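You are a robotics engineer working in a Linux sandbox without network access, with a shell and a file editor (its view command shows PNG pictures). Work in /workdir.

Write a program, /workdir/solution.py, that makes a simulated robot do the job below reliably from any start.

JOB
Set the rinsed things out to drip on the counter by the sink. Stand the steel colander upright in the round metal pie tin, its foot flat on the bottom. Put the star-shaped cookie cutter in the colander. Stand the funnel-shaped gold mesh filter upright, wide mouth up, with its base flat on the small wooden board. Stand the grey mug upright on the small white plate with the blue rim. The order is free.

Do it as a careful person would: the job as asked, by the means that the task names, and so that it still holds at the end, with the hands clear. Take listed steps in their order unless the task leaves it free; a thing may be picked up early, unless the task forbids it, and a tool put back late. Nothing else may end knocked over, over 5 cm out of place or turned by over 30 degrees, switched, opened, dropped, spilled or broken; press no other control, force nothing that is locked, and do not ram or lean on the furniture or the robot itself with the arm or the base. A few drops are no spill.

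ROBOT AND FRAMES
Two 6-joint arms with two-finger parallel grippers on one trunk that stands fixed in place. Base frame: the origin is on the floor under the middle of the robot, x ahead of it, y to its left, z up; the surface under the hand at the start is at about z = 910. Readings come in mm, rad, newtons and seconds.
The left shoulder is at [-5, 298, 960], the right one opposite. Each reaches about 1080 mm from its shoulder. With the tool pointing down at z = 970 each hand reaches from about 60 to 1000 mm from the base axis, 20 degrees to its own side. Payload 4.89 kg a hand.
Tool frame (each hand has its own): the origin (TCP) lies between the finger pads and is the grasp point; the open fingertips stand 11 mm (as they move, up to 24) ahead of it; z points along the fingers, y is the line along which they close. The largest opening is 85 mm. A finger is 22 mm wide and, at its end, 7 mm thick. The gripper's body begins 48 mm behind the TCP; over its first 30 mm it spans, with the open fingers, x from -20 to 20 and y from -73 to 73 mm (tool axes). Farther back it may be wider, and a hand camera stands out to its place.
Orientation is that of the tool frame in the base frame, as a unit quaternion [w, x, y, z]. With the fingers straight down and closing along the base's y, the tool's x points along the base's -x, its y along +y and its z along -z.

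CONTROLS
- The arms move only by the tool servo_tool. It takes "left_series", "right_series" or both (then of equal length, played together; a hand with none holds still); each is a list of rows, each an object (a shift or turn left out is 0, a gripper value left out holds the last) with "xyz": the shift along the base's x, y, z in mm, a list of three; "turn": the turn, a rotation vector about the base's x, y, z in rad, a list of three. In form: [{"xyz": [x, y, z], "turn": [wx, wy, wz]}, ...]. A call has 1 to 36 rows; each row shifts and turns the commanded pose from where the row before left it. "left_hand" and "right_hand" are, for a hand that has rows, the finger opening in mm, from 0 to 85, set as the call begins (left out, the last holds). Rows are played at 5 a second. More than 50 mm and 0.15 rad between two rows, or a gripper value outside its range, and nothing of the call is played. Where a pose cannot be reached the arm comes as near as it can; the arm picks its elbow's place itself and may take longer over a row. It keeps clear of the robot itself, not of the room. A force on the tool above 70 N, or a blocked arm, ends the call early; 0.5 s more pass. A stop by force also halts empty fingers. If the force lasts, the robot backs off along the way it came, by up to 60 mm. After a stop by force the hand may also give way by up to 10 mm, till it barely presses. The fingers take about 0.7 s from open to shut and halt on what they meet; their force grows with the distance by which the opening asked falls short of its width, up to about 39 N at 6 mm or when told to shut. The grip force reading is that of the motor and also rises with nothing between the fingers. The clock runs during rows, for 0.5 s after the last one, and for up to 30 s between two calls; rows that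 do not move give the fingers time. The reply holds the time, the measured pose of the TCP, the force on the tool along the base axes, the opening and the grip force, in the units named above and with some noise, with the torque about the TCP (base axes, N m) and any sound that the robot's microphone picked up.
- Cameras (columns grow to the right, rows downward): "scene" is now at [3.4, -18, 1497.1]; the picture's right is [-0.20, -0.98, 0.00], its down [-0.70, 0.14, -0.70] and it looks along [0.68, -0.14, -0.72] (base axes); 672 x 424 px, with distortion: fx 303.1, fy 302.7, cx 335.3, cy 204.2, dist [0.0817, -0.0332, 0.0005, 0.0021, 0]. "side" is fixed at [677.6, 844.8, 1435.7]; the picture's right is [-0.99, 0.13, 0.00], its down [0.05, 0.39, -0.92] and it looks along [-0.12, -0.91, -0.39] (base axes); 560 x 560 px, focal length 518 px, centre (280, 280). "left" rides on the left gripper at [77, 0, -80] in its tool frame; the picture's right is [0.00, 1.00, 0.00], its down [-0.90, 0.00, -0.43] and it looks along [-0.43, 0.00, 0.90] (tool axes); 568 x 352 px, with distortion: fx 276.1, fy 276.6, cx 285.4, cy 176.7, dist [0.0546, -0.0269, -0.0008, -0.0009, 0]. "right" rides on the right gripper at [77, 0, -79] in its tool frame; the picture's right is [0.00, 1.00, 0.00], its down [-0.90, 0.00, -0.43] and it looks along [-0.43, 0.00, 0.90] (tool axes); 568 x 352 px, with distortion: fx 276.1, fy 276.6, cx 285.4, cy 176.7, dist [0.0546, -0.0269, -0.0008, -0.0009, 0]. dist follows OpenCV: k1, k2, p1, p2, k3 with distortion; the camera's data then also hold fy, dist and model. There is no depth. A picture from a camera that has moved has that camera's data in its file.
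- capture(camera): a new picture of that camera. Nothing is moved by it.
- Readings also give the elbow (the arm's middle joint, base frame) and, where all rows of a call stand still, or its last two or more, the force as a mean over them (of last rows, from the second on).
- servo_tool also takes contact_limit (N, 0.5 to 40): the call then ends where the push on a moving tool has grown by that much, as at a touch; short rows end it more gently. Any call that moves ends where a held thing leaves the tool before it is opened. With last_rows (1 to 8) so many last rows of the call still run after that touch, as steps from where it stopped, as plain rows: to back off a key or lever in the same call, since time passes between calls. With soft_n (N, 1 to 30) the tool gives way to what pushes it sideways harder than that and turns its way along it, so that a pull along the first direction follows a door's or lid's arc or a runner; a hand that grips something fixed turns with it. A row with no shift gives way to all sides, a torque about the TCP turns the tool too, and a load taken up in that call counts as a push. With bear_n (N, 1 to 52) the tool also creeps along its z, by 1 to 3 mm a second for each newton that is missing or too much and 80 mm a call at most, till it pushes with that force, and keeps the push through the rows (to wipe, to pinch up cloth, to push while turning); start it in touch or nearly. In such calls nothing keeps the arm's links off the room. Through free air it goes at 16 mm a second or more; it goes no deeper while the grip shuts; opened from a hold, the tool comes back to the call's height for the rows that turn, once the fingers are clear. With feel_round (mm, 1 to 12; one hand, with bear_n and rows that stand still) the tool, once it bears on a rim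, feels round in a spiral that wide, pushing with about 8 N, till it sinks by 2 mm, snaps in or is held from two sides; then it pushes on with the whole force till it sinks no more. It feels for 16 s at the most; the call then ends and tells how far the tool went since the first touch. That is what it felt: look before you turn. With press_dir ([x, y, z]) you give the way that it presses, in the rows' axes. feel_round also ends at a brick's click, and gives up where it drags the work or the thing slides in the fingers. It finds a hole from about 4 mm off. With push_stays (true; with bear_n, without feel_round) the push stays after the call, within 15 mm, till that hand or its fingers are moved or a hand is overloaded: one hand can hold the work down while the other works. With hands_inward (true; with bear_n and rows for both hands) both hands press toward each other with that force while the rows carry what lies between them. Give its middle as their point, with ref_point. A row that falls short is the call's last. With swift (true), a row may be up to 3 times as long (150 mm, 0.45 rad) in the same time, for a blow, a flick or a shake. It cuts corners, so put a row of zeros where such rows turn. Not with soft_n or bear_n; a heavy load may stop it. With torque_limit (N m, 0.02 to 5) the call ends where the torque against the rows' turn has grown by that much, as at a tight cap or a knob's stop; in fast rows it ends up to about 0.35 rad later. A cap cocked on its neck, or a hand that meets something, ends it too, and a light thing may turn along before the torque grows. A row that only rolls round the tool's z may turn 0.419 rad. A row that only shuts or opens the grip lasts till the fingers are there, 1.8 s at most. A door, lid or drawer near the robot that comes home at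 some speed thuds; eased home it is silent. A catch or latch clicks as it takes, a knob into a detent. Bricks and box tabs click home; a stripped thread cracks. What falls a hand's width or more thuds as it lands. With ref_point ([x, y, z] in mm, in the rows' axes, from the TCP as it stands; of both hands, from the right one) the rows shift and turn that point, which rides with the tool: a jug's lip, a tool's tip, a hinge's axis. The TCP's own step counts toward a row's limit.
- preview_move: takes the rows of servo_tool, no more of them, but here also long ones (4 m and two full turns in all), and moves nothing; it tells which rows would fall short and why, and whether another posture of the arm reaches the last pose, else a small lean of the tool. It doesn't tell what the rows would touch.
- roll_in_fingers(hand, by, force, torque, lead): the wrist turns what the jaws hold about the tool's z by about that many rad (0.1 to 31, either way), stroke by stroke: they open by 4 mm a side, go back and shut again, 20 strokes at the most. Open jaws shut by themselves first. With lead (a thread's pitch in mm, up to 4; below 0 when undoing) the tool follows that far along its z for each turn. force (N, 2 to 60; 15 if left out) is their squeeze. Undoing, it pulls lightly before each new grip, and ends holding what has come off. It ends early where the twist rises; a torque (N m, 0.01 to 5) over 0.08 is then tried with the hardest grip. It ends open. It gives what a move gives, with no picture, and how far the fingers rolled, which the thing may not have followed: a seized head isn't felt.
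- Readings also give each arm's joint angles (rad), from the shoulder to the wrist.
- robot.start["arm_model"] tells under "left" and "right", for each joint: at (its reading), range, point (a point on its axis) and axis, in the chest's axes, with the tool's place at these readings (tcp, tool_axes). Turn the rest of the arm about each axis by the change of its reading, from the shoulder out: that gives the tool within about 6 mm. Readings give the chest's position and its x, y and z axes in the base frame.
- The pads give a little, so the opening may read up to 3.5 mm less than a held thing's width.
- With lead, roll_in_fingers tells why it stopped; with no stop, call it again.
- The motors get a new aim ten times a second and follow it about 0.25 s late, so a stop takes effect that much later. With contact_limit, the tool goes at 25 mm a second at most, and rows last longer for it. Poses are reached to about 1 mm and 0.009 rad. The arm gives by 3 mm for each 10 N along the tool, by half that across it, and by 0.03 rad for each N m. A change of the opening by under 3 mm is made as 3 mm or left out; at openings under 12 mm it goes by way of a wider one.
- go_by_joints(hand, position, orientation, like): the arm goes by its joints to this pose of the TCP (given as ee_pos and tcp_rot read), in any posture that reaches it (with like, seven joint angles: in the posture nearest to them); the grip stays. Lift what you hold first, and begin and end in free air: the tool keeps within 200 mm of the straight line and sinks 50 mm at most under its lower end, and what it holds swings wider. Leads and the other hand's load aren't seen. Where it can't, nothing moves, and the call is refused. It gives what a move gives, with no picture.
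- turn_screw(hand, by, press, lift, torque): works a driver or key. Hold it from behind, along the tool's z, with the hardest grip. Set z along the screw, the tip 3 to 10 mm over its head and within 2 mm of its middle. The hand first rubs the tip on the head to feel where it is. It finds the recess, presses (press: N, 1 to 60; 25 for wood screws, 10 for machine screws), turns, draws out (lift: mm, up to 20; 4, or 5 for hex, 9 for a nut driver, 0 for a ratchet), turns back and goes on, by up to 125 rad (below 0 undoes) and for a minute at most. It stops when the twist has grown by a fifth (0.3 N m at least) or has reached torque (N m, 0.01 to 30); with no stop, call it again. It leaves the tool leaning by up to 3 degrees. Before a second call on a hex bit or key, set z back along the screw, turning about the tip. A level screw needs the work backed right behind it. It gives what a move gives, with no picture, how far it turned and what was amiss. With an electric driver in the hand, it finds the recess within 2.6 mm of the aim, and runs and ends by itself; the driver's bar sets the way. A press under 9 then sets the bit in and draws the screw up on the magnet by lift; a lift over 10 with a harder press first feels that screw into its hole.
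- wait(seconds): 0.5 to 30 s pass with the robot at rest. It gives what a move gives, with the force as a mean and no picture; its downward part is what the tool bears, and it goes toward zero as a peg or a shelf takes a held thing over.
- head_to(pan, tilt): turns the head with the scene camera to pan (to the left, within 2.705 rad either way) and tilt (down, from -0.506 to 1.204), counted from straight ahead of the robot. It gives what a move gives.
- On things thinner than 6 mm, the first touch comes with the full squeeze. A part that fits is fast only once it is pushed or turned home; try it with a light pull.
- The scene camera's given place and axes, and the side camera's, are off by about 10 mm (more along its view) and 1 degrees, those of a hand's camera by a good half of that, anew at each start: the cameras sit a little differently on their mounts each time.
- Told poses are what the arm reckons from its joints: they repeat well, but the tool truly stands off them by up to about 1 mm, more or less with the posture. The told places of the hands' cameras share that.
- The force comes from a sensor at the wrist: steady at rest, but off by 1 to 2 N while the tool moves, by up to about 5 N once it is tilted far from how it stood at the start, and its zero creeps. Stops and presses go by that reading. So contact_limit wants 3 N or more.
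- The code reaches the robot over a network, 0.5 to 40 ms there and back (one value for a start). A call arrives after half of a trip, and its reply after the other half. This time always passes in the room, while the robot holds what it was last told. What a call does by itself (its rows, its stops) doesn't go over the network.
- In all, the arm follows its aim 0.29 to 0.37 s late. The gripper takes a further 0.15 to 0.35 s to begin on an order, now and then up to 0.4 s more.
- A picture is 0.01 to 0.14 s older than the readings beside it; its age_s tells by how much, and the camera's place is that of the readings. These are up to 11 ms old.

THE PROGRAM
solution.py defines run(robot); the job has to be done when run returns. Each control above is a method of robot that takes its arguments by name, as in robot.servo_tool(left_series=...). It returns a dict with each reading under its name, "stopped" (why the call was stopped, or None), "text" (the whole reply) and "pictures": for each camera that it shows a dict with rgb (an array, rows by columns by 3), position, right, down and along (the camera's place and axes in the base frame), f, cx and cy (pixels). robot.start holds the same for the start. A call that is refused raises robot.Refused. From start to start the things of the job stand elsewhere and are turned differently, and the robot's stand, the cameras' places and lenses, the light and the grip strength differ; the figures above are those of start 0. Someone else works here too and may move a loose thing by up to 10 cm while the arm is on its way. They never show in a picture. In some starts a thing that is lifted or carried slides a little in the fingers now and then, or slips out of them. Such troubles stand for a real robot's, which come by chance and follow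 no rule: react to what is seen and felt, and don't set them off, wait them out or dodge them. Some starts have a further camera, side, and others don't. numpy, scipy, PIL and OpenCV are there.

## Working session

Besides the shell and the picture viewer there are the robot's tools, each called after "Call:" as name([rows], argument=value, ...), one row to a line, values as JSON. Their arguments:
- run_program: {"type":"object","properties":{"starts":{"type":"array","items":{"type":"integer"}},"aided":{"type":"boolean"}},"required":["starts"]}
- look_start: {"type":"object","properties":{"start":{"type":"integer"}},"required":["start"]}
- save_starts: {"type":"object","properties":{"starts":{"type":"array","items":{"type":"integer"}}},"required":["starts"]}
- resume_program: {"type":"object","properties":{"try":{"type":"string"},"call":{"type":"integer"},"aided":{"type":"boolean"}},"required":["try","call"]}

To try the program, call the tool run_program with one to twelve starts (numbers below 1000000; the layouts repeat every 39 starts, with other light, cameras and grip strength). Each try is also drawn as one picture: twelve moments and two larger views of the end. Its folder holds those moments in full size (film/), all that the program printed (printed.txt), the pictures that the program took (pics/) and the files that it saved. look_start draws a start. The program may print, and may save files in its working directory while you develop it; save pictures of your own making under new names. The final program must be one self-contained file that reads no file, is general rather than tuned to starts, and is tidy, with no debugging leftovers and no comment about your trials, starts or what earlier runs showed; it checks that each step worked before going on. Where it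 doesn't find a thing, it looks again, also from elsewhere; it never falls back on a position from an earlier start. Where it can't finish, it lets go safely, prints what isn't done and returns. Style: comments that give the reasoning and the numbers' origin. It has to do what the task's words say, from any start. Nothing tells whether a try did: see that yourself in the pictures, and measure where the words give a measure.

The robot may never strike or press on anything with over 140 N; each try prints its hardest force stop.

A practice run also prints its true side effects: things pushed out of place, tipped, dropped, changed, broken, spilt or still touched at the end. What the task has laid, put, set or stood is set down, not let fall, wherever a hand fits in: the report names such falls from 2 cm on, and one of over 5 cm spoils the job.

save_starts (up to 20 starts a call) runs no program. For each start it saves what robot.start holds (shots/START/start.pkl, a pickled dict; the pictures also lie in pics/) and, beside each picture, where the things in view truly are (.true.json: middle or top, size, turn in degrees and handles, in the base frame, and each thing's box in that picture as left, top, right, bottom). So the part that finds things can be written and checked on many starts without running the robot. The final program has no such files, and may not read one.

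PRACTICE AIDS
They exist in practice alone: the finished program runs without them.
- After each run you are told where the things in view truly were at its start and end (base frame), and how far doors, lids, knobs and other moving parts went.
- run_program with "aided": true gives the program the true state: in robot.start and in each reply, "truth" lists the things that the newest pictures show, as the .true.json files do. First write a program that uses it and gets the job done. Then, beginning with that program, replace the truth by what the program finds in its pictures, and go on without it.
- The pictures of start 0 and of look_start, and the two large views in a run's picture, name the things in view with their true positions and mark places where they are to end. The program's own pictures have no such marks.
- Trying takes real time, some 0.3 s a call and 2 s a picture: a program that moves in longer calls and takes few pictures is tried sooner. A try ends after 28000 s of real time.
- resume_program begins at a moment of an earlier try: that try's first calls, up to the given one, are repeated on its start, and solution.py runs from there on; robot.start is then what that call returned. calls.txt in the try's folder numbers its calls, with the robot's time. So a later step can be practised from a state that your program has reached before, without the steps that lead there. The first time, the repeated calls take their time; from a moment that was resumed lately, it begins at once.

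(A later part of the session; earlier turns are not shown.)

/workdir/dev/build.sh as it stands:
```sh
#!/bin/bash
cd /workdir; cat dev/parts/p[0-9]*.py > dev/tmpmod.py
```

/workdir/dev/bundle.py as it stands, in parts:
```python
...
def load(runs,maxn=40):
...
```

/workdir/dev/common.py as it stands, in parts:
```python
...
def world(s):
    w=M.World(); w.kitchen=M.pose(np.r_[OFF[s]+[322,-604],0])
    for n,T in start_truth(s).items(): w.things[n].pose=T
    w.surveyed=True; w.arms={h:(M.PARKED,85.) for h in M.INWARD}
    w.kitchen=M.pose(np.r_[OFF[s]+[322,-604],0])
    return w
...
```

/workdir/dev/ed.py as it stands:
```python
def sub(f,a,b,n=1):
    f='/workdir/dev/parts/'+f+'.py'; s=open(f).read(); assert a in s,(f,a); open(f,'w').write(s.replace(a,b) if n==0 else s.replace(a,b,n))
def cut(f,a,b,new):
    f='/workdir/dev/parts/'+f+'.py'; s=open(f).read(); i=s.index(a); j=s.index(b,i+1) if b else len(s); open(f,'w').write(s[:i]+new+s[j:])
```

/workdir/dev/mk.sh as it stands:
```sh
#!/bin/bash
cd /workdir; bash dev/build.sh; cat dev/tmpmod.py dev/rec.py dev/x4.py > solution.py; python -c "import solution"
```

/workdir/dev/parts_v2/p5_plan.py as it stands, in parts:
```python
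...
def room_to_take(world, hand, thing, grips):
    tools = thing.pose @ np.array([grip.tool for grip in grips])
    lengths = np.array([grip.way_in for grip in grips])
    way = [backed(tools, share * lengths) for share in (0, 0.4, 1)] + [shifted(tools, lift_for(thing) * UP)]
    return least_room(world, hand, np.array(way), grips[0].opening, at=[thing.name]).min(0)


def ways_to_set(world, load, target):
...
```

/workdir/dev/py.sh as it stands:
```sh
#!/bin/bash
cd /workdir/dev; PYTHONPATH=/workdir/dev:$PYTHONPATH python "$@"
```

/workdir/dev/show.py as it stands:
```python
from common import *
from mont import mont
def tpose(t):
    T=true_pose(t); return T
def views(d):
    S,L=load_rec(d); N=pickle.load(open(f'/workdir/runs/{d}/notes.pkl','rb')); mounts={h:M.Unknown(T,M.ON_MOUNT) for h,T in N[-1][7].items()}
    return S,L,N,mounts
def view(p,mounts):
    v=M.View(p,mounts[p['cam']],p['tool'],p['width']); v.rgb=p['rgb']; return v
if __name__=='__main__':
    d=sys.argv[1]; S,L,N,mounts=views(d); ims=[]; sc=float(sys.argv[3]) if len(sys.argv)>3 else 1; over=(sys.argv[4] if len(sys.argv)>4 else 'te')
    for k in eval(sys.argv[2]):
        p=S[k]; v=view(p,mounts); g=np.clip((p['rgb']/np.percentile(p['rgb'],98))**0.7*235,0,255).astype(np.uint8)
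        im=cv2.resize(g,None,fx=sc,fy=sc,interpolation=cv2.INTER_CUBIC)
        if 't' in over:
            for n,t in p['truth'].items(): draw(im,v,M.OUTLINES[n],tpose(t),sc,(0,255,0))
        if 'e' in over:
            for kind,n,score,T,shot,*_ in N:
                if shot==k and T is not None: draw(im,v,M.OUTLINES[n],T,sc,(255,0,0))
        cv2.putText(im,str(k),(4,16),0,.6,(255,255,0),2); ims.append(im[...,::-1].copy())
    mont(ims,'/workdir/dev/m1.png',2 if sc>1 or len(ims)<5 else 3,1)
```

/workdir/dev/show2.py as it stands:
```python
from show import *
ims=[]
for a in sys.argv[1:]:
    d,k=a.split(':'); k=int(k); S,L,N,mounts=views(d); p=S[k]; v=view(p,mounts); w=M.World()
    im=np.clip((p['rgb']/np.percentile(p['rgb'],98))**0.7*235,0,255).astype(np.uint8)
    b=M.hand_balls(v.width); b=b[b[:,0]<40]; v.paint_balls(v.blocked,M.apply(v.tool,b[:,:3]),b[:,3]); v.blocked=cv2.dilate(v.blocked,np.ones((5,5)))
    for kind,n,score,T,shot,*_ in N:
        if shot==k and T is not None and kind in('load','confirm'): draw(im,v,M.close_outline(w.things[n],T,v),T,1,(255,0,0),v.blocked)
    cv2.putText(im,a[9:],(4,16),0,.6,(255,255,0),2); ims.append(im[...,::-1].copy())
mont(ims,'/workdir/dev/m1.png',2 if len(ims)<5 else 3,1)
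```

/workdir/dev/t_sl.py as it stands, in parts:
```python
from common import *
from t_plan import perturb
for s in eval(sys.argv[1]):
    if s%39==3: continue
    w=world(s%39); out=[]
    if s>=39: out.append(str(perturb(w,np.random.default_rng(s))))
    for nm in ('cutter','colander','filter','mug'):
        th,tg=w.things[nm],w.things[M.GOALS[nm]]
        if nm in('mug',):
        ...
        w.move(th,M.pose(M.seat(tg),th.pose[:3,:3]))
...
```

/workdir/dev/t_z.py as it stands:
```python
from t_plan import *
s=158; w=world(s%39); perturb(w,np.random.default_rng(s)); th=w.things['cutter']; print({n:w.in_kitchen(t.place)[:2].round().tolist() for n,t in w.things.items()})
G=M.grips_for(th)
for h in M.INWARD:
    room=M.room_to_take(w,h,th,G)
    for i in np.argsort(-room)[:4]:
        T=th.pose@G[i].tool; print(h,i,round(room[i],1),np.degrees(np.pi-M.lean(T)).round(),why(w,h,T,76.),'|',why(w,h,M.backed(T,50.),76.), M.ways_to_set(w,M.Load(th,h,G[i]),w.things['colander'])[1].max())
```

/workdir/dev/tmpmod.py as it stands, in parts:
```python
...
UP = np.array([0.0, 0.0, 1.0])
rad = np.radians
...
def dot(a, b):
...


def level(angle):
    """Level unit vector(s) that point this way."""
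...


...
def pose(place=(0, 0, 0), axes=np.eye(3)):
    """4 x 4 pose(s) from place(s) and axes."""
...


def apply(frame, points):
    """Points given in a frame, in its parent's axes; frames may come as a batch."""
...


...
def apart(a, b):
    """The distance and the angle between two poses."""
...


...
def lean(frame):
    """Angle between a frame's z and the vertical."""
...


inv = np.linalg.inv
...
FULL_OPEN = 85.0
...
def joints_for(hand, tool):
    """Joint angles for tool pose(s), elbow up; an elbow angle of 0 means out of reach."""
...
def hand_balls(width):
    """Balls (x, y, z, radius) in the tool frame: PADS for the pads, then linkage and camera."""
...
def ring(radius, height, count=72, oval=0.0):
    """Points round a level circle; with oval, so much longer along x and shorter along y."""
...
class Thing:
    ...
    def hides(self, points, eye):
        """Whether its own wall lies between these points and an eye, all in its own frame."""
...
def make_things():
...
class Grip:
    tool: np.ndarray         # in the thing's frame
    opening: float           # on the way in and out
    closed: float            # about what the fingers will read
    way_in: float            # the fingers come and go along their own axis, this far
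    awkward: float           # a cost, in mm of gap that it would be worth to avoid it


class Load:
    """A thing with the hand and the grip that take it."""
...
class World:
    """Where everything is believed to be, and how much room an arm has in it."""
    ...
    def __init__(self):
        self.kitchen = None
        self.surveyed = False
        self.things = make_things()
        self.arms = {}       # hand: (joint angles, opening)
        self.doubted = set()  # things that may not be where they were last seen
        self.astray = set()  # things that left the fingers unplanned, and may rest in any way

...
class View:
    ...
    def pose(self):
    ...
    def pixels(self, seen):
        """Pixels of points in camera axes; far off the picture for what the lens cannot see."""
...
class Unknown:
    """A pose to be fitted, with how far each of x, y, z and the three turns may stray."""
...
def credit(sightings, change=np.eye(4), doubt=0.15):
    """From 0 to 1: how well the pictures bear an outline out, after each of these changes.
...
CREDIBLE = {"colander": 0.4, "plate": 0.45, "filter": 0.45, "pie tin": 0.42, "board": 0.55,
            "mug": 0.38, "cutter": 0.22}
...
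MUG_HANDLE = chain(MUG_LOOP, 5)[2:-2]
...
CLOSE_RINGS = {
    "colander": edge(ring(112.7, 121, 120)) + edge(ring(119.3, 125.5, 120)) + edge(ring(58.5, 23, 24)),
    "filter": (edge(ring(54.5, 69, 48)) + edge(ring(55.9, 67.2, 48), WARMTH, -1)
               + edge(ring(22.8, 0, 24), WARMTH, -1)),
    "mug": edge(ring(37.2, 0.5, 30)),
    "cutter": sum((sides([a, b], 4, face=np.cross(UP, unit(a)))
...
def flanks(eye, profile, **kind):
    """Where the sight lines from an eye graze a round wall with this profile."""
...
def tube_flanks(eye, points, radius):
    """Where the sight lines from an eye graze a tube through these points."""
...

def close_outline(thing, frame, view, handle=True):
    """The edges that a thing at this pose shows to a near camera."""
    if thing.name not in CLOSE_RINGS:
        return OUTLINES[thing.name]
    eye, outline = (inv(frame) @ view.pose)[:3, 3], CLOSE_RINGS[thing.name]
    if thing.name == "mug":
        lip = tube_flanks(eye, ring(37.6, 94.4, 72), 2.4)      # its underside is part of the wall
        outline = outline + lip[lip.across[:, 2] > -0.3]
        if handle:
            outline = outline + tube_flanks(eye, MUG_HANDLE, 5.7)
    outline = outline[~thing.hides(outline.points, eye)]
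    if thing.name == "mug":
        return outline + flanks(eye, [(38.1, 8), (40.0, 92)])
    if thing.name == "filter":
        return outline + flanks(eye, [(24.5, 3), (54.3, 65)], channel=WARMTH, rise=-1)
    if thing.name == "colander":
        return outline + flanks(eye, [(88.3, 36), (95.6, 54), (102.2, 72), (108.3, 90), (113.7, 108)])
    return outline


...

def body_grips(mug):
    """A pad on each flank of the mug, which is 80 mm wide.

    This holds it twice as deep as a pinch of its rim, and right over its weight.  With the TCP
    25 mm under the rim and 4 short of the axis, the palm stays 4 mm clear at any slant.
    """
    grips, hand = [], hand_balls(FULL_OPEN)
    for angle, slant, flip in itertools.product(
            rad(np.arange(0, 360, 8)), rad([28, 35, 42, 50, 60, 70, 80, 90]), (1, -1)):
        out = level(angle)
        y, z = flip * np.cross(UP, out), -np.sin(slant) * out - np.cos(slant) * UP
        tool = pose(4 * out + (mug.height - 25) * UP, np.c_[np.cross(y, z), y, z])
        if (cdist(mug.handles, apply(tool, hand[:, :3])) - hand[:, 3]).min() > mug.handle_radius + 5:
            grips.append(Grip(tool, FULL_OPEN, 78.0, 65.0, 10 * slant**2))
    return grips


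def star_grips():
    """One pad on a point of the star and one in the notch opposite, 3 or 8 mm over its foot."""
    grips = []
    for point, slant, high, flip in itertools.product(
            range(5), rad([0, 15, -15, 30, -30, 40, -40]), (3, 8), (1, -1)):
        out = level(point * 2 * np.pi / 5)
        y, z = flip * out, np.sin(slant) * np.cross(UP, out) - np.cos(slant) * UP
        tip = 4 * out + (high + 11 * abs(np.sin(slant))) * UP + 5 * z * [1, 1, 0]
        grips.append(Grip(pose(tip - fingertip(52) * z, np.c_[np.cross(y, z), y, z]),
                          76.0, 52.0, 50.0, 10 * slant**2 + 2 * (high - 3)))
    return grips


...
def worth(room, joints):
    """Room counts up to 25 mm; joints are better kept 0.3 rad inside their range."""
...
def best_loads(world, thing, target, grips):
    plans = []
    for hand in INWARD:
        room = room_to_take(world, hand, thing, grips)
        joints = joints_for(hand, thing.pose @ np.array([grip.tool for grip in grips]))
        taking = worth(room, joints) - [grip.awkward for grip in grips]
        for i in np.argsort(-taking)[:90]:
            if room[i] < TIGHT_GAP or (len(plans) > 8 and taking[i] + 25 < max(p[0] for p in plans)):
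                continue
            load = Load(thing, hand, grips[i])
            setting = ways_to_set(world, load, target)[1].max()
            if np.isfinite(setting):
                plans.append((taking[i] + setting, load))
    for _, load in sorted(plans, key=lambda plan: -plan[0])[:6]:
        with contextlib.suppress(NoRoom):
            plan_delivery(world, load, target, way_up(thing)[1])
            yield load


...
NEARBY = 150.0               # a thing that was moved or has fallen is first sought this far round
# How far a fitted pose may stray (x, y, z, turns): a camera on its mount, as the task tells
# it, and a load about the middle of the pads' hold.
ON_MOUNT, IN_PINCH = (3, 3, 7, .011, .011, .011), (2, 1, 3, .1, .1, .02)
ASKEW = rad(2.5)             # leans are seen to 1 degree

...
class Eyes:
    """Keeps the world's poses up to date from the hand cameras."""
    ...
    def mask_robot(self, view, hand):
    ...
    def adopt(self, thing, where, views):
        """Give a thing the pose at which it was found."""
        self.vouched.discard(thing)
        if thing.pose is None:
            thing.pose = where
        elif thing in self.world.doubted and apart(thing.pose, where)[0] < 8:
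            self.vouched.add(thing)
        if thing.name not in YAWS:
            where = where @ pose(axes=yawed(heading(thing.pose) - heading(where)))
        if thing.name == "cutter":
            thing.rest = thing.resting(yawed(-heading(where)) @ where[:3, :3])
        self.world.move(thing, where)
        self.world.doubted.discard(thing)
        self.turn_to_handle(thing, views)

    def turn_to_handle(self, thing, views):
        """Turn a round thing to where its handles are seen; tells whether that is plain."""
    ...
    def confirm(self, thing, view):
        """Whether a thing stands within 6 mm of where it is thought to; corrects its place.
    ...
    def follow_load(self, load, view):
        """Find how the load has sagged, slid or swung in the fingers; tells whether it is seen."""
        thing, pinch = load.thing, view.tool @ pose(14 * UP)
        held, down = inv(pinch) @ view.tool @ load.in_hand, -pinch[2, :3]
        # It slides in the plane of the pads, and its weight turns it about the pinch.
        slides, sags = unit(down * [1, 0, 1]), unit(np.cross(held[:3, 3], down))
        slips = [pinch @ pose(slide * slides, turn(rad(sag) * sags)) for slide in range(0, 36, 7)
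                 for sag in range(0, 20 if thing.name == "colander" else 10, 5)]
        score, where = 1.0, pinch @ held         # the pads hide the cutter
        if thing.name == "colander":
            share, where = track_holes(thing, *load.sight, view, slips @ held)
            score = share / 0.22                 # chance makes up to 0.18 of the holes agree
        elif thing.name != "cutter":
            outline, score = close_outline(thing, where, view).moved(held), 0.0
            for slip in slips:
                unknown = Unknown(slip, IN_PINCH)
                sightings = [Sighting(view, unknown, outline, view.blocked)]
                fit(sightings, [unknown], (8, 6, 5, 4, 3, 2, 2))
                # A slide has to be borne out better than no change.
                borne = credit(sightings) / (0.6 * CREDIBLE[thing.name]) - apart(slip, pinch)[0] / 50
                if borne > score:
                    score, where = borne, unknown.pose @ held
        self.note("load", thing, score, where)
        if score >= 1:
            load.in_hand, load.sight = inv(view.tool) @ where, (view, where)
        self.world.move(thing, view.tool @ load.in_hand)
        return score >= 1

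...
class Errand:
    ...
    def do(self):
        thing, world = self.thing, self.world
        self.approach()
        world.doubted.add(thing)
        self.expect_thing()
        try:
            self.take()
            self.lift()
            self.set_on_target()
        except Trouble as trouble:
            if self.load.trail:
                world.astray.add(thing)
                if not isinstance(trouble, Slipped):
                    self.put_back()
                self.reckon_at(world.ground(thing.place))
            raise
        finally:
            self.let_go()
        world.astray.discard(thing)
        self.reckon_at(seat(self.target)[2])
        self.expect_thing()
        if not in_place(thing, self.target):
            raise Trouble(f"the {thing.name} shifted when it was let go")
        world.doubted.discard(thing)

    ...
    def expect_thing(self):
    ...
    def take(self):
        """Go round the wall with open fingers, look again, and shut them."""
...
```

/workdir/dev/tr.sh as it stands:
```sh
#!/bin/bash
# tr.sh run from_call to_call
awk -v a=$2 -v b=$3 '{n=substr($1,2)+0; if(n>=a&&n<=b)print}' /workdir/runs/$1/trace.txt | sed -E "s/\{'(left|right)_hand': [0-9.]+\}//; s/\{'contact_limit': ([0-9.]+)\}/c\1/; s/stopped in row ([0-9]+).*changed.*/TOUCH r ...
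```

View /workdir/dev/m1.png

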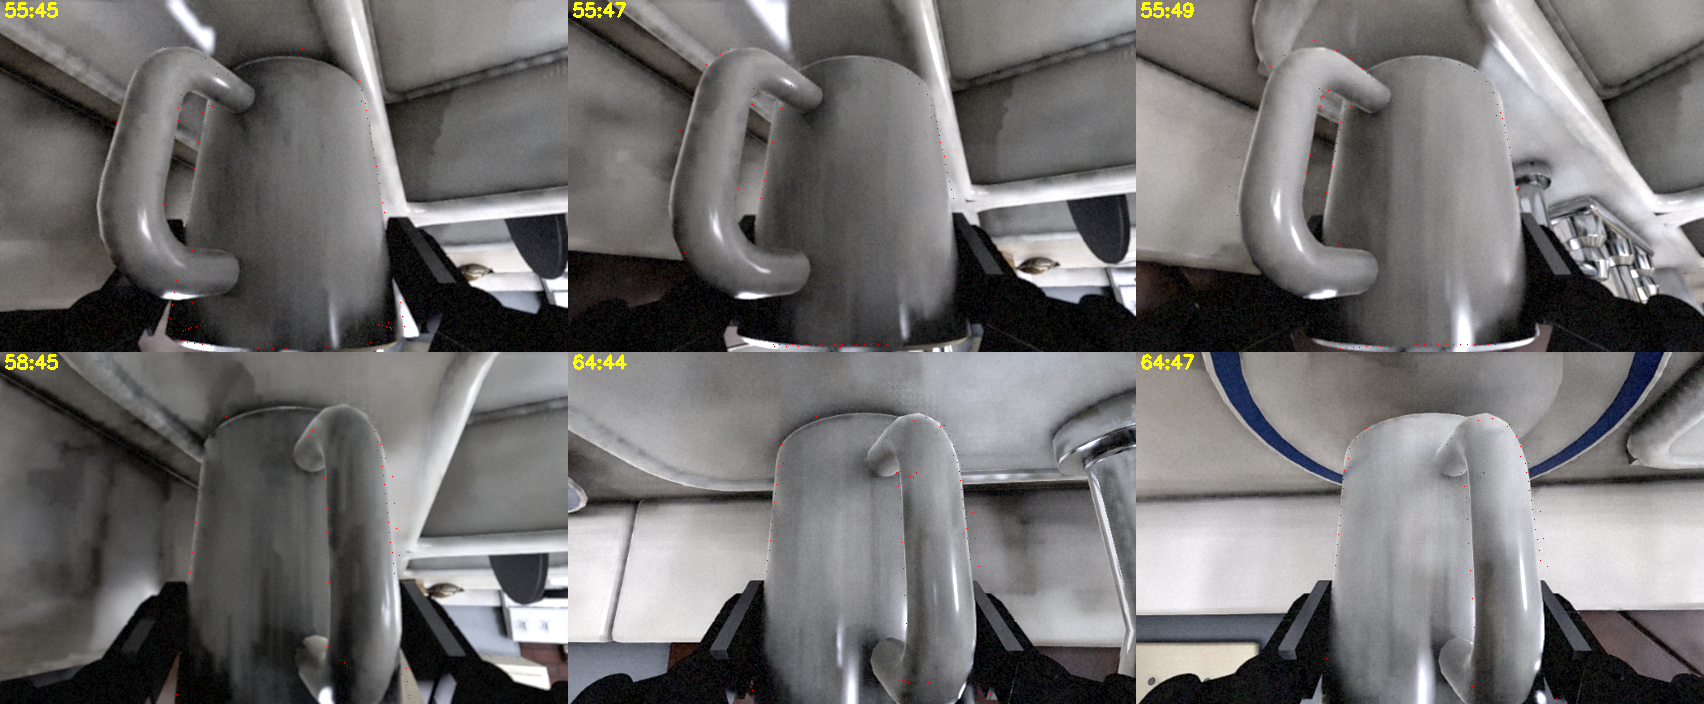

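```bash
cd /workdir/dev; for s in 51 52 63; do grep -E "(load|confirm|touch) (mug|plate)" ../runs/018_start$s/trace.txt | sed -E 's/ at \[[^]]*\]//; s/, / /g' | cut -c1-110; echo; done; grep -E "(confirm|touch) (mug|plate)" ../runs/018_start55/trace.txt | sed -E 's/, / /g' | cut -c1-140 | sed -n 5,12p; rm m1.png; ./py.sh show2.py 018_start51:42 018_start52:50 018_start63:49
```

```text
#92 p37 confirm mug 1.59 yaw 113 lean 0.0 err [-0.4 2.2 -0.1] true yaw 110 tilt 0
#94 p38 confirm mug 1.29 yaw 114 lean 0.0 err [-0.9 1.2 0.4] true yaw 110 tilt 0
#96 p39 load mug 1.72 yaw 113 lean 0.3 err [-1.2 0.3 1.7] true yaw 110 tilt 0
#98 p40 load mug 1.80 yaw 111 lean 1.6 err [-0.0 0.3 2.1] true yaw 110 tilt 0
#100 p41 load mug 1.49 yaw 112 lean 1.6 err [0.1 0.2 2.4] true yaw 110 tilt 2
#102 p42 load mug 1.81 yaw 110 lean 1.9 err [0.2 1.2 2.4] true yaw 109 tilt 2
#102 p42 confirm plate 1.95 yaw -0 lean 0.0 err [0.5 0.3 0.9] true yaw 11 tilt 0
#106 p43 load mug 2.00 yaw 110 lean 0.7 err [0.6 1.3 1.5] true yaw 109 tilt 0
#106 p43 touch mug 1.17 yaw 110 lean 0.7 err [0.6 1.3 1.5] true yaw 109 tilt 0
#106 p43 confirm plate 1.78 yaw -0 lean 0.0 err [0.8 0.5 0.9] true yaw 11 tilt 0
#109 p44 confirm mug 1.65 yaw 109 lean 0.0 err [1.3 2.5 0.4] true yaw 110 tilt 0
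#121 p48 confirm plate 2.46 yaw -0 lean 0.0 err [-0.1 0.1 1.0] true yaw 11 tilt 0
#121 p48 confirm mug 1.76 yaw 111 lean 0.0 err [-0.8 0.6 0.2] true yaw 110 tilt 0

#110 p45 confirm mug 1.74 yaw 112 lean 0.0 err [0.5 2.1 -1.1] true yaw 110 tilt 0
#113 p46 confirm mug 1.57 yaw 112 lean 0.0 err [0.3 1.1 -0.9] true yaw 110 tilt 0
#115 p47 load mug 2.08 yaw 111 lean 1.1 err [0.8 -1.0 0.6] true yaw 110 tilt 0
#117 p48 load mug 1.91 yaw 111 lean 1.0 err [0.9 -0.0 -0.1] true yaw 110 tilt 1
#119 p49 load mug 2.07 yaw 112 lean 1.9 err [1.1 0.5 0.2] true yaw 110 tilt 2
#121 p50 load mug 2.24 yaw 110 lean 1.5 err [1.1 -0.5 1.4] true yaw 109 tilt 1
#123 p51 load mug 2.01 yaw 110 lean 1.4 err [0.9 -0.7 1.9] true yaw 110 tilt 1
#123 p51 confirm plate 1.85 yaw 0 lean 0.0 err [1.6 -1.9 0.7] true yaw 24 tilt 0
#127 p52 load mug 1.99 yaw 111 lean 0.1 err [1.4 0.5 0.4] true yaw 110 tilt 0
#127 p52 touch mug 0.06 yaw 111 lean 0.1 err [1.4 0.5 0.4] true yaw 110 tilt 0
#127 p52 confirm plate 1.77 yaw 0 lean 0.0 err [1.9 -1.4 0.5] true yaw 24 tilt 0
#130 p53 confirm mug 1.64 yaw 111 lean 0.0 err [1.4 1.1 -0.5] true yaw 110 tilt 0
#142 p57 confirm plate 2.46 yaw 0 lean 0.0 err [1.8 -0.9 0.7] true yaw 24 tilt 0
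#142 p57 confirm mug 1.82 yaw 111 lean 0.0 err [1.5 -0.5 -0.5] true yaw 110 tilt 0

#109 p43 confirm mug 1.52 yaw 82 lean 0.0 err [0.6 1.4 -0.3] true yaw 81 tilt 0
#111 p44 confirm mug 1.41 yaw 83 lean 0.0 err [0.3 1.1 0.2] true yaw 81 tilt 0
#113 p45 load mug 2.26 yaw 84 lean 1.8 err [-0.5 0.3 2.6] true yaw 81 tilt 0
#115 p46 load mug 2.20 yaw 84 lean 0.7 err [-1.0 0.5 3.7] true yaw 81 tilt 2
#117 p47 load mug 2.19 yaw 81 lean 1.0 err [-0.3 0.8 3.4] true yaw 80 tilt 1
#119 p48 load mug 1.97 yaw 84 lean 1.9 err [1.5 1.3 1.5] true yaw 83 tilt 1
#121 p49 load mug 1.70 yaw 84 lean 1.6 err [1.2 1.4 1.1] true yaw 84 tilt 3
#121 p49 confirm plate 2.09 yaw 0 lean 0.0 err [1.1 0.8 1.1] true yaw -6 tilt 0
#125 p50 load mug 2.20 yaw 84 lean 1.7 err [1.2 0.6 2.1] true yaw 83 tilt 1
#125 p50 touch mug 2.72 yaw 84 lean 1.7 err [1.2 0.6 2.1] true yaw 83 tilt 1
#125 p50 confirm plate 1.83 yaw 0 lean 0.0 err [1.0 0.6 1.4] true yaw -6 tilt 0
#128 p51 confirm mug 1.45 yaw 84 lean 0.0 err [0.4 0.9 0.4] true yaw 83 tilt 0
#140 p55 confirm plate 2.54 yaw 0 lean 0.0 err [-0.2 0.7 1.0] true yaw -6 tilt 0
#140 p55 confirm mug 1.64 yaw 83 lean 0.0 err [-0.2 0.6 0.1] true yaw 83 tilt 0

#140 p55 confirm plate 1.88 at [751.7 13.5 910.9] yaw -0 lean 0.0 err [-0.3 -0.5 1.4] true yaw -91 tilt 0
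#144 p56 touch mug 9.23 at [752.4 13.7 927.7] yaw 134 lean 0.0 err [-0.5 3.2 4.2] true yaw 135 tilt 8
#144 p56 confirm plate 1.85 at [751.8 12.9 911.2] yaw -0 lean 0.0 err [-0.2 -1.1 1.7] true yaw -91 tilt 0
#148 p58 confirm plate 1.91 at [751.9 13.2 910.9] yaw -0 lean 0.0 err [-0.1 -0.8 1.4] true yaw -91 tilt 0
#152 p59 touch mug 9.41 at [752.2 14.0 927.9] yaw 134 lean 0.4 err [0.2 4.1 4.5] true yaw 135 tilt 8
#152 p59 confirm plate 1.86 at [751.7 13.0 911.1] yaw -0 lean 0.0 err [-0.3 -1.0 1.6] true yaw -91 tilt 0
#156 p61 confirm plate 1.95 at [751.7 13.3 911.1] yaw -0 lean 0.0 err [-0.3 -0.7 1.6] true yaw -91 tilt 0
#160 p62 touch mug 9.12 at [751.3 13.8 927.8] yaw 134 lean 0.1 err [-0.5 4.3 4.3] true yaw 135 tilt 8
```

```bash
cd /workdir/dev; cat > /tmp/e.py <<'EOF'
from ed import *
cut('p4_find','''    if thing.name == "mug":
        lip =''','''    if thing.name == "filter":
        return outline + flanks''','''    if thing.name == "mug":
        return mug_outline(thing, eye, handle)
    outline = outline[~thing.hides(outline.points, eye)]
''')
sub('p4_find','''def close_outline(''','''def mug_outline(mug, eye, handle):
    lip = tube_flanks(eye, ring(37.6, 94.4, 72), 2.4)
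    outline = CLOSE_RINGS["mug"] + lip[lip.across[:, 2] > -0.3]     # its underside is part of the wall
    outline = outline[~mug.hides(outline.points, eye)] + flanks(eye, [(38.1, 8), (40.0, 92)])
    if not handle:
        return outline
    sights, loop = outline.points - eye, MUG_HANDLE - eye
    shares = np.clip(loop @ sights.T / dot(sights, sights), 0, 1)
    outline = outline[np.linalg.norm(shares[..., None] * sights - loop[:, None], axis=-1).min(0) > 7.5]
    # Right before the lens, half a millimetre of the handle's shape would be several pixels.
    loop = tube_flanks(eye, MUG_HANDLE, 5.7)
    return outline + loop[~mug.hides(loop.points, eye) & (np.linalg.norm(loop.points - eye, axis=-1) > 70)]


def close_outline(''')
sub('p2_world','''    awkward: float           # a cost, in mm of gap that it would be worth to avoid it
''','''    awkward: float           # a cost, in mm of gap that it would be worth to avoid it
    # How far the load may stray between two looks: x, y, z and the turns about the pads' middle.
    play: tuple = (2, 1, 3, .1, .1, .02)
''')
sub('p5_plan','78.0, 65.0, 10 * slant**2))','78.0, 65.0, 10 * slant**2, (1, 1, 1, .005, .005, .005)))')
sub('p7_eyes','''# How far a fitted pose may stray (x, y, z, turns): a camera on its mount, as the task tells
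# it, and a load about the middle of the pads' hold.
ON_MOUNT, IN_PINCH = (3, 3, 7, .011, .011, .011), (2, 1, 3, .1, .1, .02)
''','''ON_MOUNT = (3, 3, 7, .011, .011, .011)    # how far a camera may be off its told pose
''')
sub('p7_eyes','Unknown(slip, IN_PINCH)','Unknown(slip, load.grip.play)')
sub('p7_eyes','''                borne = credit(sightings) / (0.6 * CREDIBLE[thing.name]) - apart(slip, pinch)[0] / 50
''','''                borne = (credit(sightings) / (0.6 * CREDIBLE[thing.name])
                         - dot(np.array(apart(slip, pinch)), [1 / 50, 2]))
''')
EOF
./py.sh /tmp/e.py; bash build.sh; cat t_ld.py | head -30; cat > t_rep.py <<'EOF'
from show import *
class FR: pass
nm=sys.argv[2]
for d in sorted(glob.glob('/workdir/runs/'+sys.argv[1]),key=lambda d:int(d.split('start')[1])):
    d=os.path.basename(d); S,L,N,mounts=views(d); w=M.World(); w.kitchen=N[-1][8]; w.surveyed=True; w.arms={h:(M.PARKED,85.) for h in M.INWARD}
    E=M.Eyes(FR(),w); E.mounts=mounts; th=w.things[nm]; ld=None; out=[]; last=None; cnt=0
    res={}
    E.note=lambda k,t,s,T: res.update(s=s,T=T)
    for kind,n,score,T,shot,call,poses,*_ in N:
        if n!=nm or kind not in('confirm','load'): continue
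        p=S[shot]; v=view(p,mounts); E.mask_robot(v,p['cam']); t=p['truth'].get(nm)
        def err(T): return (M.apply(T,np.array([[18.7*(nm=='mug'),0,t['size'][2]/2]]))[0]-t['centre']) if t else np.zeros(3)
        if kind=='confirm':
            if ld is not None: cnt+=1
            if cnt>=1: break
            for k,P in poses.items(): w.things[k].pose=P
            if last is not None: th.pose=last
            E.confirm(th,v); last=th.pose; out.append(f"c{res['s']:.2f}({score:.2f}) {np.linalg.norm(err(res['T'])):.1f}")
        else:
            if ld is None:
                g=M.Grip(M.inv(last)@p['tool'],85,78,65,0)
                if nm=='mug' and p['width']>60: g.play=M.body_grips(th)[0].play
                ld=M.Load(th,p['cam'],g); ld.sight=(v,last)
            E.follow_load(ld,v); T=res['T']
            if len(out)<11: out.append(f"| {res['s']:.2f} {np.linalg.norm(err(T)):.1f} {np.degrees(M.lean(T)):.0f}/{t['tilt'] if t else '?'}")
    print(d[4:],' '.join(out),flush=True)
EOF
./py.sh t_rep.py '018_*' mug;  ./py.sh t_rep.py '017_*' mug
```

```text
from show import *
def tp(t):
    return true_pose(t)
ims=[]
for d,ks in eval(sys.argv[1]):
    S,L,N,mounts=views(d)
    for k in ks:
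        p=S[k]; v=view(p,mounts); g=np.clip((p['rgb']/np.percentile(p['rgb'],98))**0.7*235,0,255).astype(np.uint8); sc=1.5
        im=cv2.resize(g,None,fx=sc,fy=sc,interpolation=cv2.INTER_CUBIC)
        for kind,n,score,T,shot,*_ in N:
            if shot==k and T is not None and kind in sys.argv[2].split(','):
                th=M.make_things()[n]; px=v.trace(M.close_outline(th,T,v),T)[0]
                for u in px: cv2.circle(im,(int((u[0]+.5)*sc),int((u[1]+.5)*sc)),1,(255,0,0),-1)
        cv2.putText(im,f'{d} {k}',(4,16),0,.6,(255,255,0),2); ims.append(im[...,::-1].copy())
mont(ims,'/workdir/dev/m1.png',2,1)
start51 c1.59(1.59) 2.3 c1.29(1.29) 1.5 | 1.56 1.7 0/0 | 1.67 2.1 0/0 | 1.27 1.8 2/2 | 1.58 2.6 2/2 | 1.77 2.3 0/0
start52 c1.74(1.74) 2.4 c1.57(1.57) 1.5 | 2.01 1.1 0/0 | 1.80 0.8 1/1 | 1.97 1.2 2/2 | 2.12 2.0 1/1 | 1.94 2.0 1/1 | 1.91 1.6 1/0
start55 c1.25(1.24) 0.8 c0.72(0.79) 0.7 c1.11(1.02) 0.8 c0.75(0.68) 0.6 | 1.20 1.0 0/2 | 1.11 1.0 0/1 | 0.98 1.0 4/8 | 1.17 0.4 8/9 | 1.48 0.8 2/7 | 1.29 3.2 2/8 | 1.68 4.1 2/8
start58 c1.67(1.59) 3.0 c0.82(0.99) 2.4 c1.29(1.16) 1.7 c1.07(0.88) 3.6 | 1.30 2.3 0/0 | 1.64 2.4 2/2 | 1.39 3.8 2/3 | 1.43 1.5 2/2 | 1.97 2.5 1/1
start63 c1.52(1.52) 1.6 c1.41(1.41) 1.1 | 2.17 1.5 0/0 | 2.22 2.9 2/2 | 2.11 3.3 1/1 | 1.62 2.9 1/1 | 1.22 2.6 3/3 | 1.74 3.1 1/1
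start64 c1.75(1.72) 3.8 c1.18(0.86) 5.2 c1.79(1.78) 3.8 c1.05(1.01) 4.9 | 1.22 5.5 0/0 | 1.18 5.6 1/1 | 1.42 5.4 2/2 | 1.02 5.1 1/2 | 1.06 4.9 1/2 | 1.14 5.5 2/2 | 1.32 6.0 2/2
start38 c1.80(1.80) 0.2 c1.64(1.64) 0.4 | 2.06 0.9 2/0 | 1.98 1.7 0/2 | 2.36 1.5 0/2 | 2.75 1.6 2/2 | 2.77 1.4 0/1 | 2.54 1.7 1/0 | 2.70 2.3 1/2
start39 c1.83(1.71) 1.6 c1.87(1.72) 2.0 | 2.79 2.0 1/0 | 2.99 2.0 0/1 | 2.33 1.5 0/1 | 2.03 1.4 0/1 | 2.05 1.7 0/1 | 2.27 1.4 1/0
start40 c1.65(1.58) 0.7 c1.60(1.50) 0.6 | 2.43 0.6 0/1 | 2.48 0.6 1/0 | 2.02 0.6 1/0 | 2.03 1.2 3/3 | 2.05 1.4 3/3 | 2.19 0.5 0/1 | 2.25 1.6 0/0 | 2.45 0.8 1/0
start41 c1.74(1.74) 1.3 c1.81(1.81) 1.5 | 2.60 1.4 0/0 | 2.83 1.8 0/0 | 2.51 1.7 0/0 | 2.23 1.4 0/0 | 2.08 1.1 1/0 | 2.09 2.1 0/1 | 2.33 2.2 1/1 | 2.36 1.7 1/0
start43 c1.69(1.67) 0.6 c1.56(1.57) 0.9 | 2.42 1.6 0/0 | 2.55 1.7 1/0 | 2.13 1.2 1/1 | 2.07 1.7 1/1 | 2.09 1.3 2/0
start44 c1.54(1.46) 0.5 c1.46(1.40) 1.6 | 2.56 1.2 1/0 | 2.59 1.3 1/1 | 2.29 0.8 1/1 | 2.58 1.2 0/1 | 1.98 1.3 1/1
start45 c1.87(1.82) 0.5 c1.91(1.87) 0.3 | 2.79 0.5 1/0 | 2.86 0.6 0/0 | 2.87 0.9 0/1 | 2.69 1.0 1/1 | 2.48 0.8 0/0 | 2.72 1.9 0/1 | 2.85 1.4 0/0
start46 c1.87(1.83) 0.9 c2.04(1.87) 1.5 | 2.90 1.0 1/0 | 2.48 2.2 7/7 | 2.62 2.6 2/2 | 2.73 2.8 1/1 | 2.76 3.3 0/1 | 2.52 3.4 0/1 | 2.69 3.4 0/0
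start47 c1.42(1.42) 1.2 c1.60(1.60) 1.3 | 1.95 1.9 1/0 | 2.25 1.5 0/1 | 2.34 2.0 1/1 | 2.16 1.8 1/1 | 2.33 1.2 0/1
start48 c1.52(1.51) 2.8 c1.87(1.68) 1.8 | 2.51 2.5 1/0 | 2.40 2.6 2/2 | 2.76 2.0 2/2 | 2.34 1.5 3/0 | 2.27 1.5 1/3 | 2.36 1.4 1/4 | 2.71 1.5 0/3
start49 c1.55(1.50) 0.8 c1.54(1.51) 0.8 | 1.90 1.9 1/0 | 2.02 2.0 0/1 | 1.66 3.1 6/4 | 1.56 4.3 8/10
start50 c1.70(1.68) 1.1 c1.91(1.92) 0.5 | 2.73 0.4 0/0 | 2.88 0.7 0/0 | 2.96 1.0 0/0 | 2.81 1.0 0/1 | 2.44 1.5 1/0 | 2.53 0.4 1/1 | 2.78 0.6 1/0
```

```bash
cd /workdir/dev; cat > /tmp/e.py <<'EOF'
from ed import *
cut('p5_plan','def body_grips(mug):','def star_grips','''def body_grips(mug):
    """A pad on each flank of the mug, with its handle on the far side: out of the camera's way.

    This holds it twice as deep as a pinch of its rim, and right over its weight, so that it
    hardly turns.  With the TCP 25 mm under the rim and 4 short of the axis, the palm stays
    4 mm clear at any slant.
    """
    grips = []
    for angle, slant, flip in itertools.product(
            rad(np.arange(120, 241, 8)), rad([28, 35, 42, 50, 60, 70, 80, 90]), (1, -1)):
        out = level(angle)
        y, z = flip * np.cross(UP, out), -np.sin(slant) * out - np.cos(slant) * UP
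        tool = pose(4 * out + (mug.height - 25) * UP, np.c_[np.cross(y, z), y, z])
        grips.append(Grip(tool, FULL_OPEN, 78.0, 65.0, 10 * slant**2, (1, 1, 1, .005, .005, .005)))
    return grips


''')
cut('p4_find','''    # Right before the lens''','def close_outline','''    loop = tube_flanks(eye, MUG_HANDLE, 5.7)
    return outline + loop[~mug.hides(loop.points, eye)]


''')
EOF
./py.sh /tmp/e.py; bash build.sh; cat > /tmp/c.py <<'EOF'
from common import *
from scipy.spatial.distance import cdist
m=M.make_things()['mug']; h=M.hand_balls(85.)
print(min((cdist(m.handles,M.apply(g.tool,h[:,:3]))-h[:,3]).min() for g in M.body_grips(m))-5.7)
EOF
cp /tmp/c.py t_z.py; ./py.sh t_z.py; timeout 500 ./py.sh t_sl.py "range(39)" | sed 's/camdn//g; s/ z[0-9,]* [0-9]s//g' | tr '|' '\n' | grep -v "o85 s[345]" | tr '\n' '|'; ./py.sh t_rep.py '018_start[56][123]' mug
```

```text
9.346809227714623
0 l o34 s52 az-42  (13,25) | 6 l o34 s41 az-18  (15,24) | 7 r o34 s41 az-18  (15,23) | 9 l o34 s47 az18  (15,25) | 16 l o34 s41 az-66  (15,25) | 19 l o34 s47 az-66  (14,23) | 25 l o34 s47 az-6  (15,23) | 26 l o34 s41 az-54  (15,23) | 30 l o34 s47 az18  (15,25) | 33 l o34 s47 az-42  (15,25) | 35 r o34 s52 az-42  (14,25) | |start51 c1.59(1.59) 2.3 c1.29(1.29) 1.5 | 1.56 1.7 0/0 | 1.67 2.1 0/0 | 1.27 1.8 2/2 | 1.58 2.6 2/2 | 1.77 2.3 0/0
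start52 c1.74(1.74) 2.4 c1.57(1.57) 1.5 | 2.01 1.1 0/0 | 1.80 0.8 1/1 | 1.97 1.2 2/2 | 2.12 2.0 1/1 | 1.94 2.0 1/1 | 1.91 1.6 1/0
start63 c1.52(1.52) 1.6 c1.41(1.41) 1.1 | 2.17 1.5 0/0 | 2.22 2.9 2/2 | 2.11 3.3 1/1 | 1.62 2.9 1/1 | 1.22 2.6 3/3 | 1.74 3.1 1/1
```

```bash
cd /workdir/dev; cat > /tmp/e.py <<'EOF'
from ed import *
sub('p2_world','''        self.astray = set()  #''','''        self.failed = []     # tool poses of the grips that came to nothing
        self.astray = set()  #''')
sub('p5_plan','''        joints = joints_for(hand, thing.pose @ np.array([grip.tool for grip in grips]))
        taking = worth(room, joints) - [grip.awkward for grip in grips]
''','''        tools = thing.pose @ np.array([grip.tool for grip in grips])
        taking = worth(room, joints_for(hand, tools)) - [grip.awkward for grip in grips]
        for tool in world.failed:        # the next try is better made from another side
            taking -= 12 * (np.linalg.norm(tools[:, :3, 3] - tool[:3, 3], axis=-1) < 40) * (
                tools[:, :3, 2] @ tool[:3, 2] > np.cos(rad(18)))
''')
sub('p8_job','''        world.doubted.add(thing)
        self.expect_thing()
        try:
            self.take()
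''','''        world.doubted.add(thing)
        world.failed.append(thing.pose @ self.load.grip.tool)
        self.expect_thing()
        try:
            self.take()
''')
sub('p8_job','''        world.doubted.discard(thing)

    def reckon_at''','''        world.doubted.discard(thing)
        world.failed.pop()

    def reckon_at''')
EOF
./py.sh /tmp/e.py; bash mk.sh
```

```text
(no output)
```

Call:
run_program(starts=[49,23,4], aided=true)

```text
start 49: the program ran to its end; ended at 238 s after 138 calls; force stops 0; side effects: none; picture: runs/019_start49/film.png
truly, at the start (base frame, mm): mesh filter cone middle [724.0, -178.0, 945.0], turned 139.0 degrees; small board middle [770.0, -341.0, 916.0], turned -90.0 degrees; colander middle [448.0, -104.0, 972.0], turned -79.0 degrees; pie tin middle [428.0, -459.0, 927.0], turned 174.0 degrees; star cookie cutter middle [662.0, -546.0, 920.0], turned 48.0 degrees; grey mug middle [844.0, 239.0, 969.0], turned 110.0 degrees; side plate middle [811.0, 36.0, 918.0], turned -11.0 degrees; glass cabinet right door middle [624.0, -421.0, 1677.0], turned to 0.0 degrees (shut 0.0, open 105.0)
truly, at the end (base frame, mm): mesh filter cone middle [773.0, -342.0, 957.0], turned 138.0 degrees; small board middle [770.0, -341.0, 916.0], turned -90.0 degrees; colander middle [427.0, -460.0, 976.0], turned -69.0 degrees; pie tin middle [428.0, -459.0, 927.0], turned 174.0 degrees; star cookie cutter middle [429.0, -458.0, 946.0], turned 56.0 degrees; grey mug middle [800.0, 49.0, 965.0], turned 110.0 degrees; side plate middle [811.0, 36.0, 918.0], turned -11.0 degrees; dishwasher dial middle [322.0, -385.0, 762.0], turned to -0.0 degrees (shut 0.0, open 210.0)
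truly, parts that move: glass cabinet right door turns from 0 (shut) to 105 (open) degrees: 0 at the start, 0 to 0 on the way, 0 at the end; dishwasher dial turns from 0 (shut) to 210 (open) degrees: -0 at the start, -0 to -0 on the way, -0 at the end; faucet spout turns from 0 (shut) to 95 (open) degrees: 0 at the start, 0 to 0 on the way, 0 at the end; cold tap turns from 0 (shut) to 80 (open) degrees: 0 at the start, 0 to 0 on the way, 0 at the end; hot tap turns from 0 (shut) to 80 (open) degrees: 0 at the start, 0 to 0 on the way, 0 at the end; sink light switch turns from -18 (shut) to 18 (open) degrees: -18 at the start, -18 to -18 on the way, -18 at the end; disposal switch turns from -18 (shut) to 18 (open) degrees: -18 at the start, -18 to -18 on the way, -18 at the end; dishwasher start button slides from 0 (shut) to 2 (open) mm: -0 at the start, -0 to -0 on the way, -0 at the end

start 23: the program ran to its end; ended at 217 s after 133 calls; force stops 0; side effects: none; picture: runs/019_start23/film.png
truly, at the start (base frame, mm): mesh filter cone middle [791.0, -309.0, 945.0], turned 134.0 degrees; small board middle [774.0, -547.0, 916.0], turned -90.0 degrees; colander middle [427.0, -70.0, 972.0], turned -102.0 degrees; pie tin middle [482.0, -382.0, 927.0], turned 83.0 degrees; star cookie cutter middle [478.0, -592.0, 920.0], turned -142.0 degrees; grey mug middle [857.0, 207.0, 969.0], turned 110.0 degrees; side plate middle [832.0, -32.0, 918.0], turned -118.0 degrees; microwave door middle [513.0, -804.0, 1051.0], turned to 0.0 degrees (shut 0.0, open 100.0)
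truly, at the end (base frame, mm): mesh filter cone middle [776.0, -547.0, 957.0], turned 134.0 degrees; small board middle [774.0, -547.0, 916.0], turned -90.0 degrees; colander middle [481.0, -384.0, 976.0], turned -84.0 degrees; pie tin middle [482.0, -382.0, 927.0], turned 83.0 degrees; star cookie cutter middle [480.0, -386.0, 946.0], turned -123.0 degrees; grey mug middle [825.0, -15.0, 965.0], turned 109.0 degrees; side plate middle [832.0, -32.0, 918.0], turned -118.0 degrees; dishwasher dial middle [322.0, -435.0, 762.0], turned to -0.0 degrees (shut 0.0, open 210.0)
truly, parts that move: microwave door turns from 0 (shut) to 100 (open) degrees: 0 at the start, 0 to 0 on the way, 0 at the end; dishwasher dial turns from 0 (shut) to 210 (open) degrees: -0 at the start, -0 to -0 on the way, -0 at the end; faucet spout turns from 0 (shut) to 95 (open) degrees: 0 at the start, 0 to 0 on the way, 0 at the end; cold tap turns from 0 (shut) to 80 (open) degrees: 0 at the start, 0 to 0 on the way, 0 at the end; hot tap turns from 0 (shut) to 80 (open) degrees: 0 at the start, 0 to 0 on the way, 0 at the end; sink light switch turns from -18 (shut) to 18 (open) degrees: -18 at the start, -18 to -18 on the way, -18 at the end; disposal switch turns from -18 (shut) to 18 (open) degrees: -18 at the start, -18 to -18 on the way, -18 at the end; dishwasher start button slides from 0 (shut) to 2 (open) mm: -0 at the start, -0 to -0 on the way, -0 at the end

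start 4: the program ran to its end; ended at 231 s after 139 calls; force stops 0; side effects: none; picture: runs/019_start4/film.png
truly, at the start (base frame, mm): mesh filter cone middle [765.0, -266.0, 945.0], turned -85.0 degrees; small board middle [833.0, -549.0, 916.0], turned -166.0 degrees; colander middle [483.0, -63.0, 972.0], turned -170.0 degrees; pie tin middle [517.0, -398.0, 927.0], turned 67.0 degrees; star cookie cutter middle [435.0, -596.0, 920.0], turned -151.0 degrees; grey mug middle [844.0, 167.0, 969.0], turned 110.0 degrees; side plate middle [798.0, -97.0, 918.0], turned -11.0 degrees
truly, at the end (base frame, mm): mesh filter cone middle [832.0, -547.0, 957.0], turned -85.0 degrees; small board middle [833.0, -549.0, 916.0], turned -166.0 degrees; colander middle [518.0, -399.0, 976.0], turned -167.0 degrees; pie tin middle [517.0, -398.0, 927.0], turned 67.0 degrees; star cookie cutter middle [517.0, -401.0, 946.0], turned -145.0 degrees; grey mug middle [786.0, -87.0, 965.0], turned 129.0 degrees; side plate middle [798.0, -97.0, 918.0], turned -11.0 degrees; dishwasher dial middle [322.0, -435.0, 762.0], turned to -0.0 degrees (shut 0.0, open 210.0)
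truly, parts that move: dishwasher dial turns from 0 (shut) to 210 (open) degrees: -0 at the start, -0 to -0 on the way, -0 at the end; faucet spout turns from 0 (shut) to 95 (open) degrees: 0 at the start, 0 to 0 on the way, 0 at the end; cold tap turns from 0 (shut) to 80 (open) degrees: 0 at the start, 0 to 0 on the way, 0 at the end; hot tap turns from 0 (shut) to 80 (open) degrees: 0 at the start, 0 to 0 on the way, 0 at the end; sink light switch turns from -18 (shut) to 18 (open) degrees: -18 at the start, -18 to -18 on the way, -18 at the end; disposal switch turns from -18 (shut) to 18 (open) degrees: -18 at the start, -18 to -18 on the way, -18 at the end; dishwasher start button slides from 0 (shut) to 2 (open) mm: -0 at the start, -0 to -0 on the way, -0 at the end; microwave door turns from 0 (shut) to 100 (open) degrees: 0 at the start, 0 to 0 on the way, 0 at the end
the cutter is not seen where it should be; looking again
```

```bash
cd /workdir/dev; for s in 49 23 4; do echo start $s; awk '/load|touch/{t=0; if($(NF-1)=="tilt")t=$NF; if($4!=n){printf "\n%s: ",$4; n=$4}; z=$9; sub(/\]/,"",z); printf "%s%s z%s t%s w%s | ", ($3=="touch"?"T":""),$5, z, t, w} /^#[0-9]+ t/{for(i=1;i<=NF;i++) if($i ~ /^w[0-9]/) w=substr($i,2); if(/left the tool/) printf "SLIP "}' ../runs/019_start$s/trace.txt | grep -E "^(mug|cutter)"; done; bash tr.sh 019_start4 15 30 150 | grep cutter
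```

```text
start 49
cutter: 1.00 z910.1 t0 w51.4 | 1.00 z939.3 t0 w51.4 | 1.00 z939.5 t0 w51.4 | 1.00 z1001.7 t0 w51.4 | 1.00 z1063.9 t0 w51.4 | 1.00 z1063.9 t3 w51.4 | 1.00 z1064.0 t3 w51.4 | 1.00 z934.0 t3 w51.4 | T1.33 z934.0 t3 w51.4 | 
mug: 2.19 z921.6 t0 w78.4 | 2.08 z942.1 t0 w78.4 | 1.70 z948.0 t1 w78.4 | 1.74 z947.3 t0 w78.4 | 1.78 z946.2 t0 w78.4 | 1.81 z948.2 t5 w78.4 | 1.92 z948.2 t5 w78.4 | 1.60 z921.0 t5 w78.4 | T3.74 z921.0 t5 w78.4 | 
start 23
cutter: 1.00 z910.9 t0 w51.6 | 1.00 z939.3 t0 w51.6 | 1.00 z1002.7 t0 w51.6 | 1.00 z1064.6 t0 w51.6 | 1.00 z1064.7 t0 w51.6 | 1.00 z1064.6 t4 w51.6 | 1.00 z1064.5 t4 w51.6 | 1.00 z934.9 t4 w51.3 | T2.24 z934.9 t4 w51.3 | 
mug: 2.40 z923.6 t0 w77.1 | 1.90 z944.8 t0 w77.1 | 1.40 z946.1 t1 w77.1 | 1.37 z945.9 t5 w77.1 | 1.36 z948.4 t5 w77.1 | 1.13 z923.1 t5 w77.1 | T4.93 z923.1 t5 w77.1 | 
start 4
cutter: 1.00 z910.2 t0 w51.5 | 1.00 z939.4 t0 w51.5 | 1.00 z980.2 t0 w51.5 | 1.00 z1022.8 t0 w51.5 | 1.00 z1062.8 t0 w51.5 | 1.00 z1063.8 t0 w51.5 | 1.00 z1063.6 t4 w51.5 | 1.00 z933.9 t3 w51.5 | T1.36 z933.9 t3 w51.5 | 
mug: 1.62 z922.6 t0 w78.7 | 1.89 z944.3 t0 w78.7 | 2.17 z947.0 t1 w78.7 | 1.94 z946.1 t1 w78.4 | 1.81 z920.1 t1 w78.4 | T1.83 z920.1 t1 w78.4 | 1.63 z946.6 t6 w78.4 | 1.80 z949.2 t6 w78.4 | 1.37 z923.4 t6 w78.4 | T4.97 z923.4 t6 w78.4 | 
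#18 p7 find cutter 2.47 at [439.9 -595.7 909.9] yaw 65 err [4.9 0.3 -0.1] true yaw -151
#22 p8 confirm cutter 0.00 at [438.7 -601.5 909.9] yaw 50 err [-13.3 43.5 -0.1] true yaw -150
#24 p9 find cutter 2.60 at [470.6 -687.1 910.0] yaw 67 err [3.6 -0.1 -0.0] true yaw -149
#27 p10 confirm cutter 2.43 at [469.7 -686.3 909.9] yaw 67 err [2.7 0.7 -0.1] true yaw -149
#29 p11 confirm cutter 2.72 at [469.3 -686.4 910.0] yaw 67 err [2.3 0.6 -0.0] true yaw -149
```

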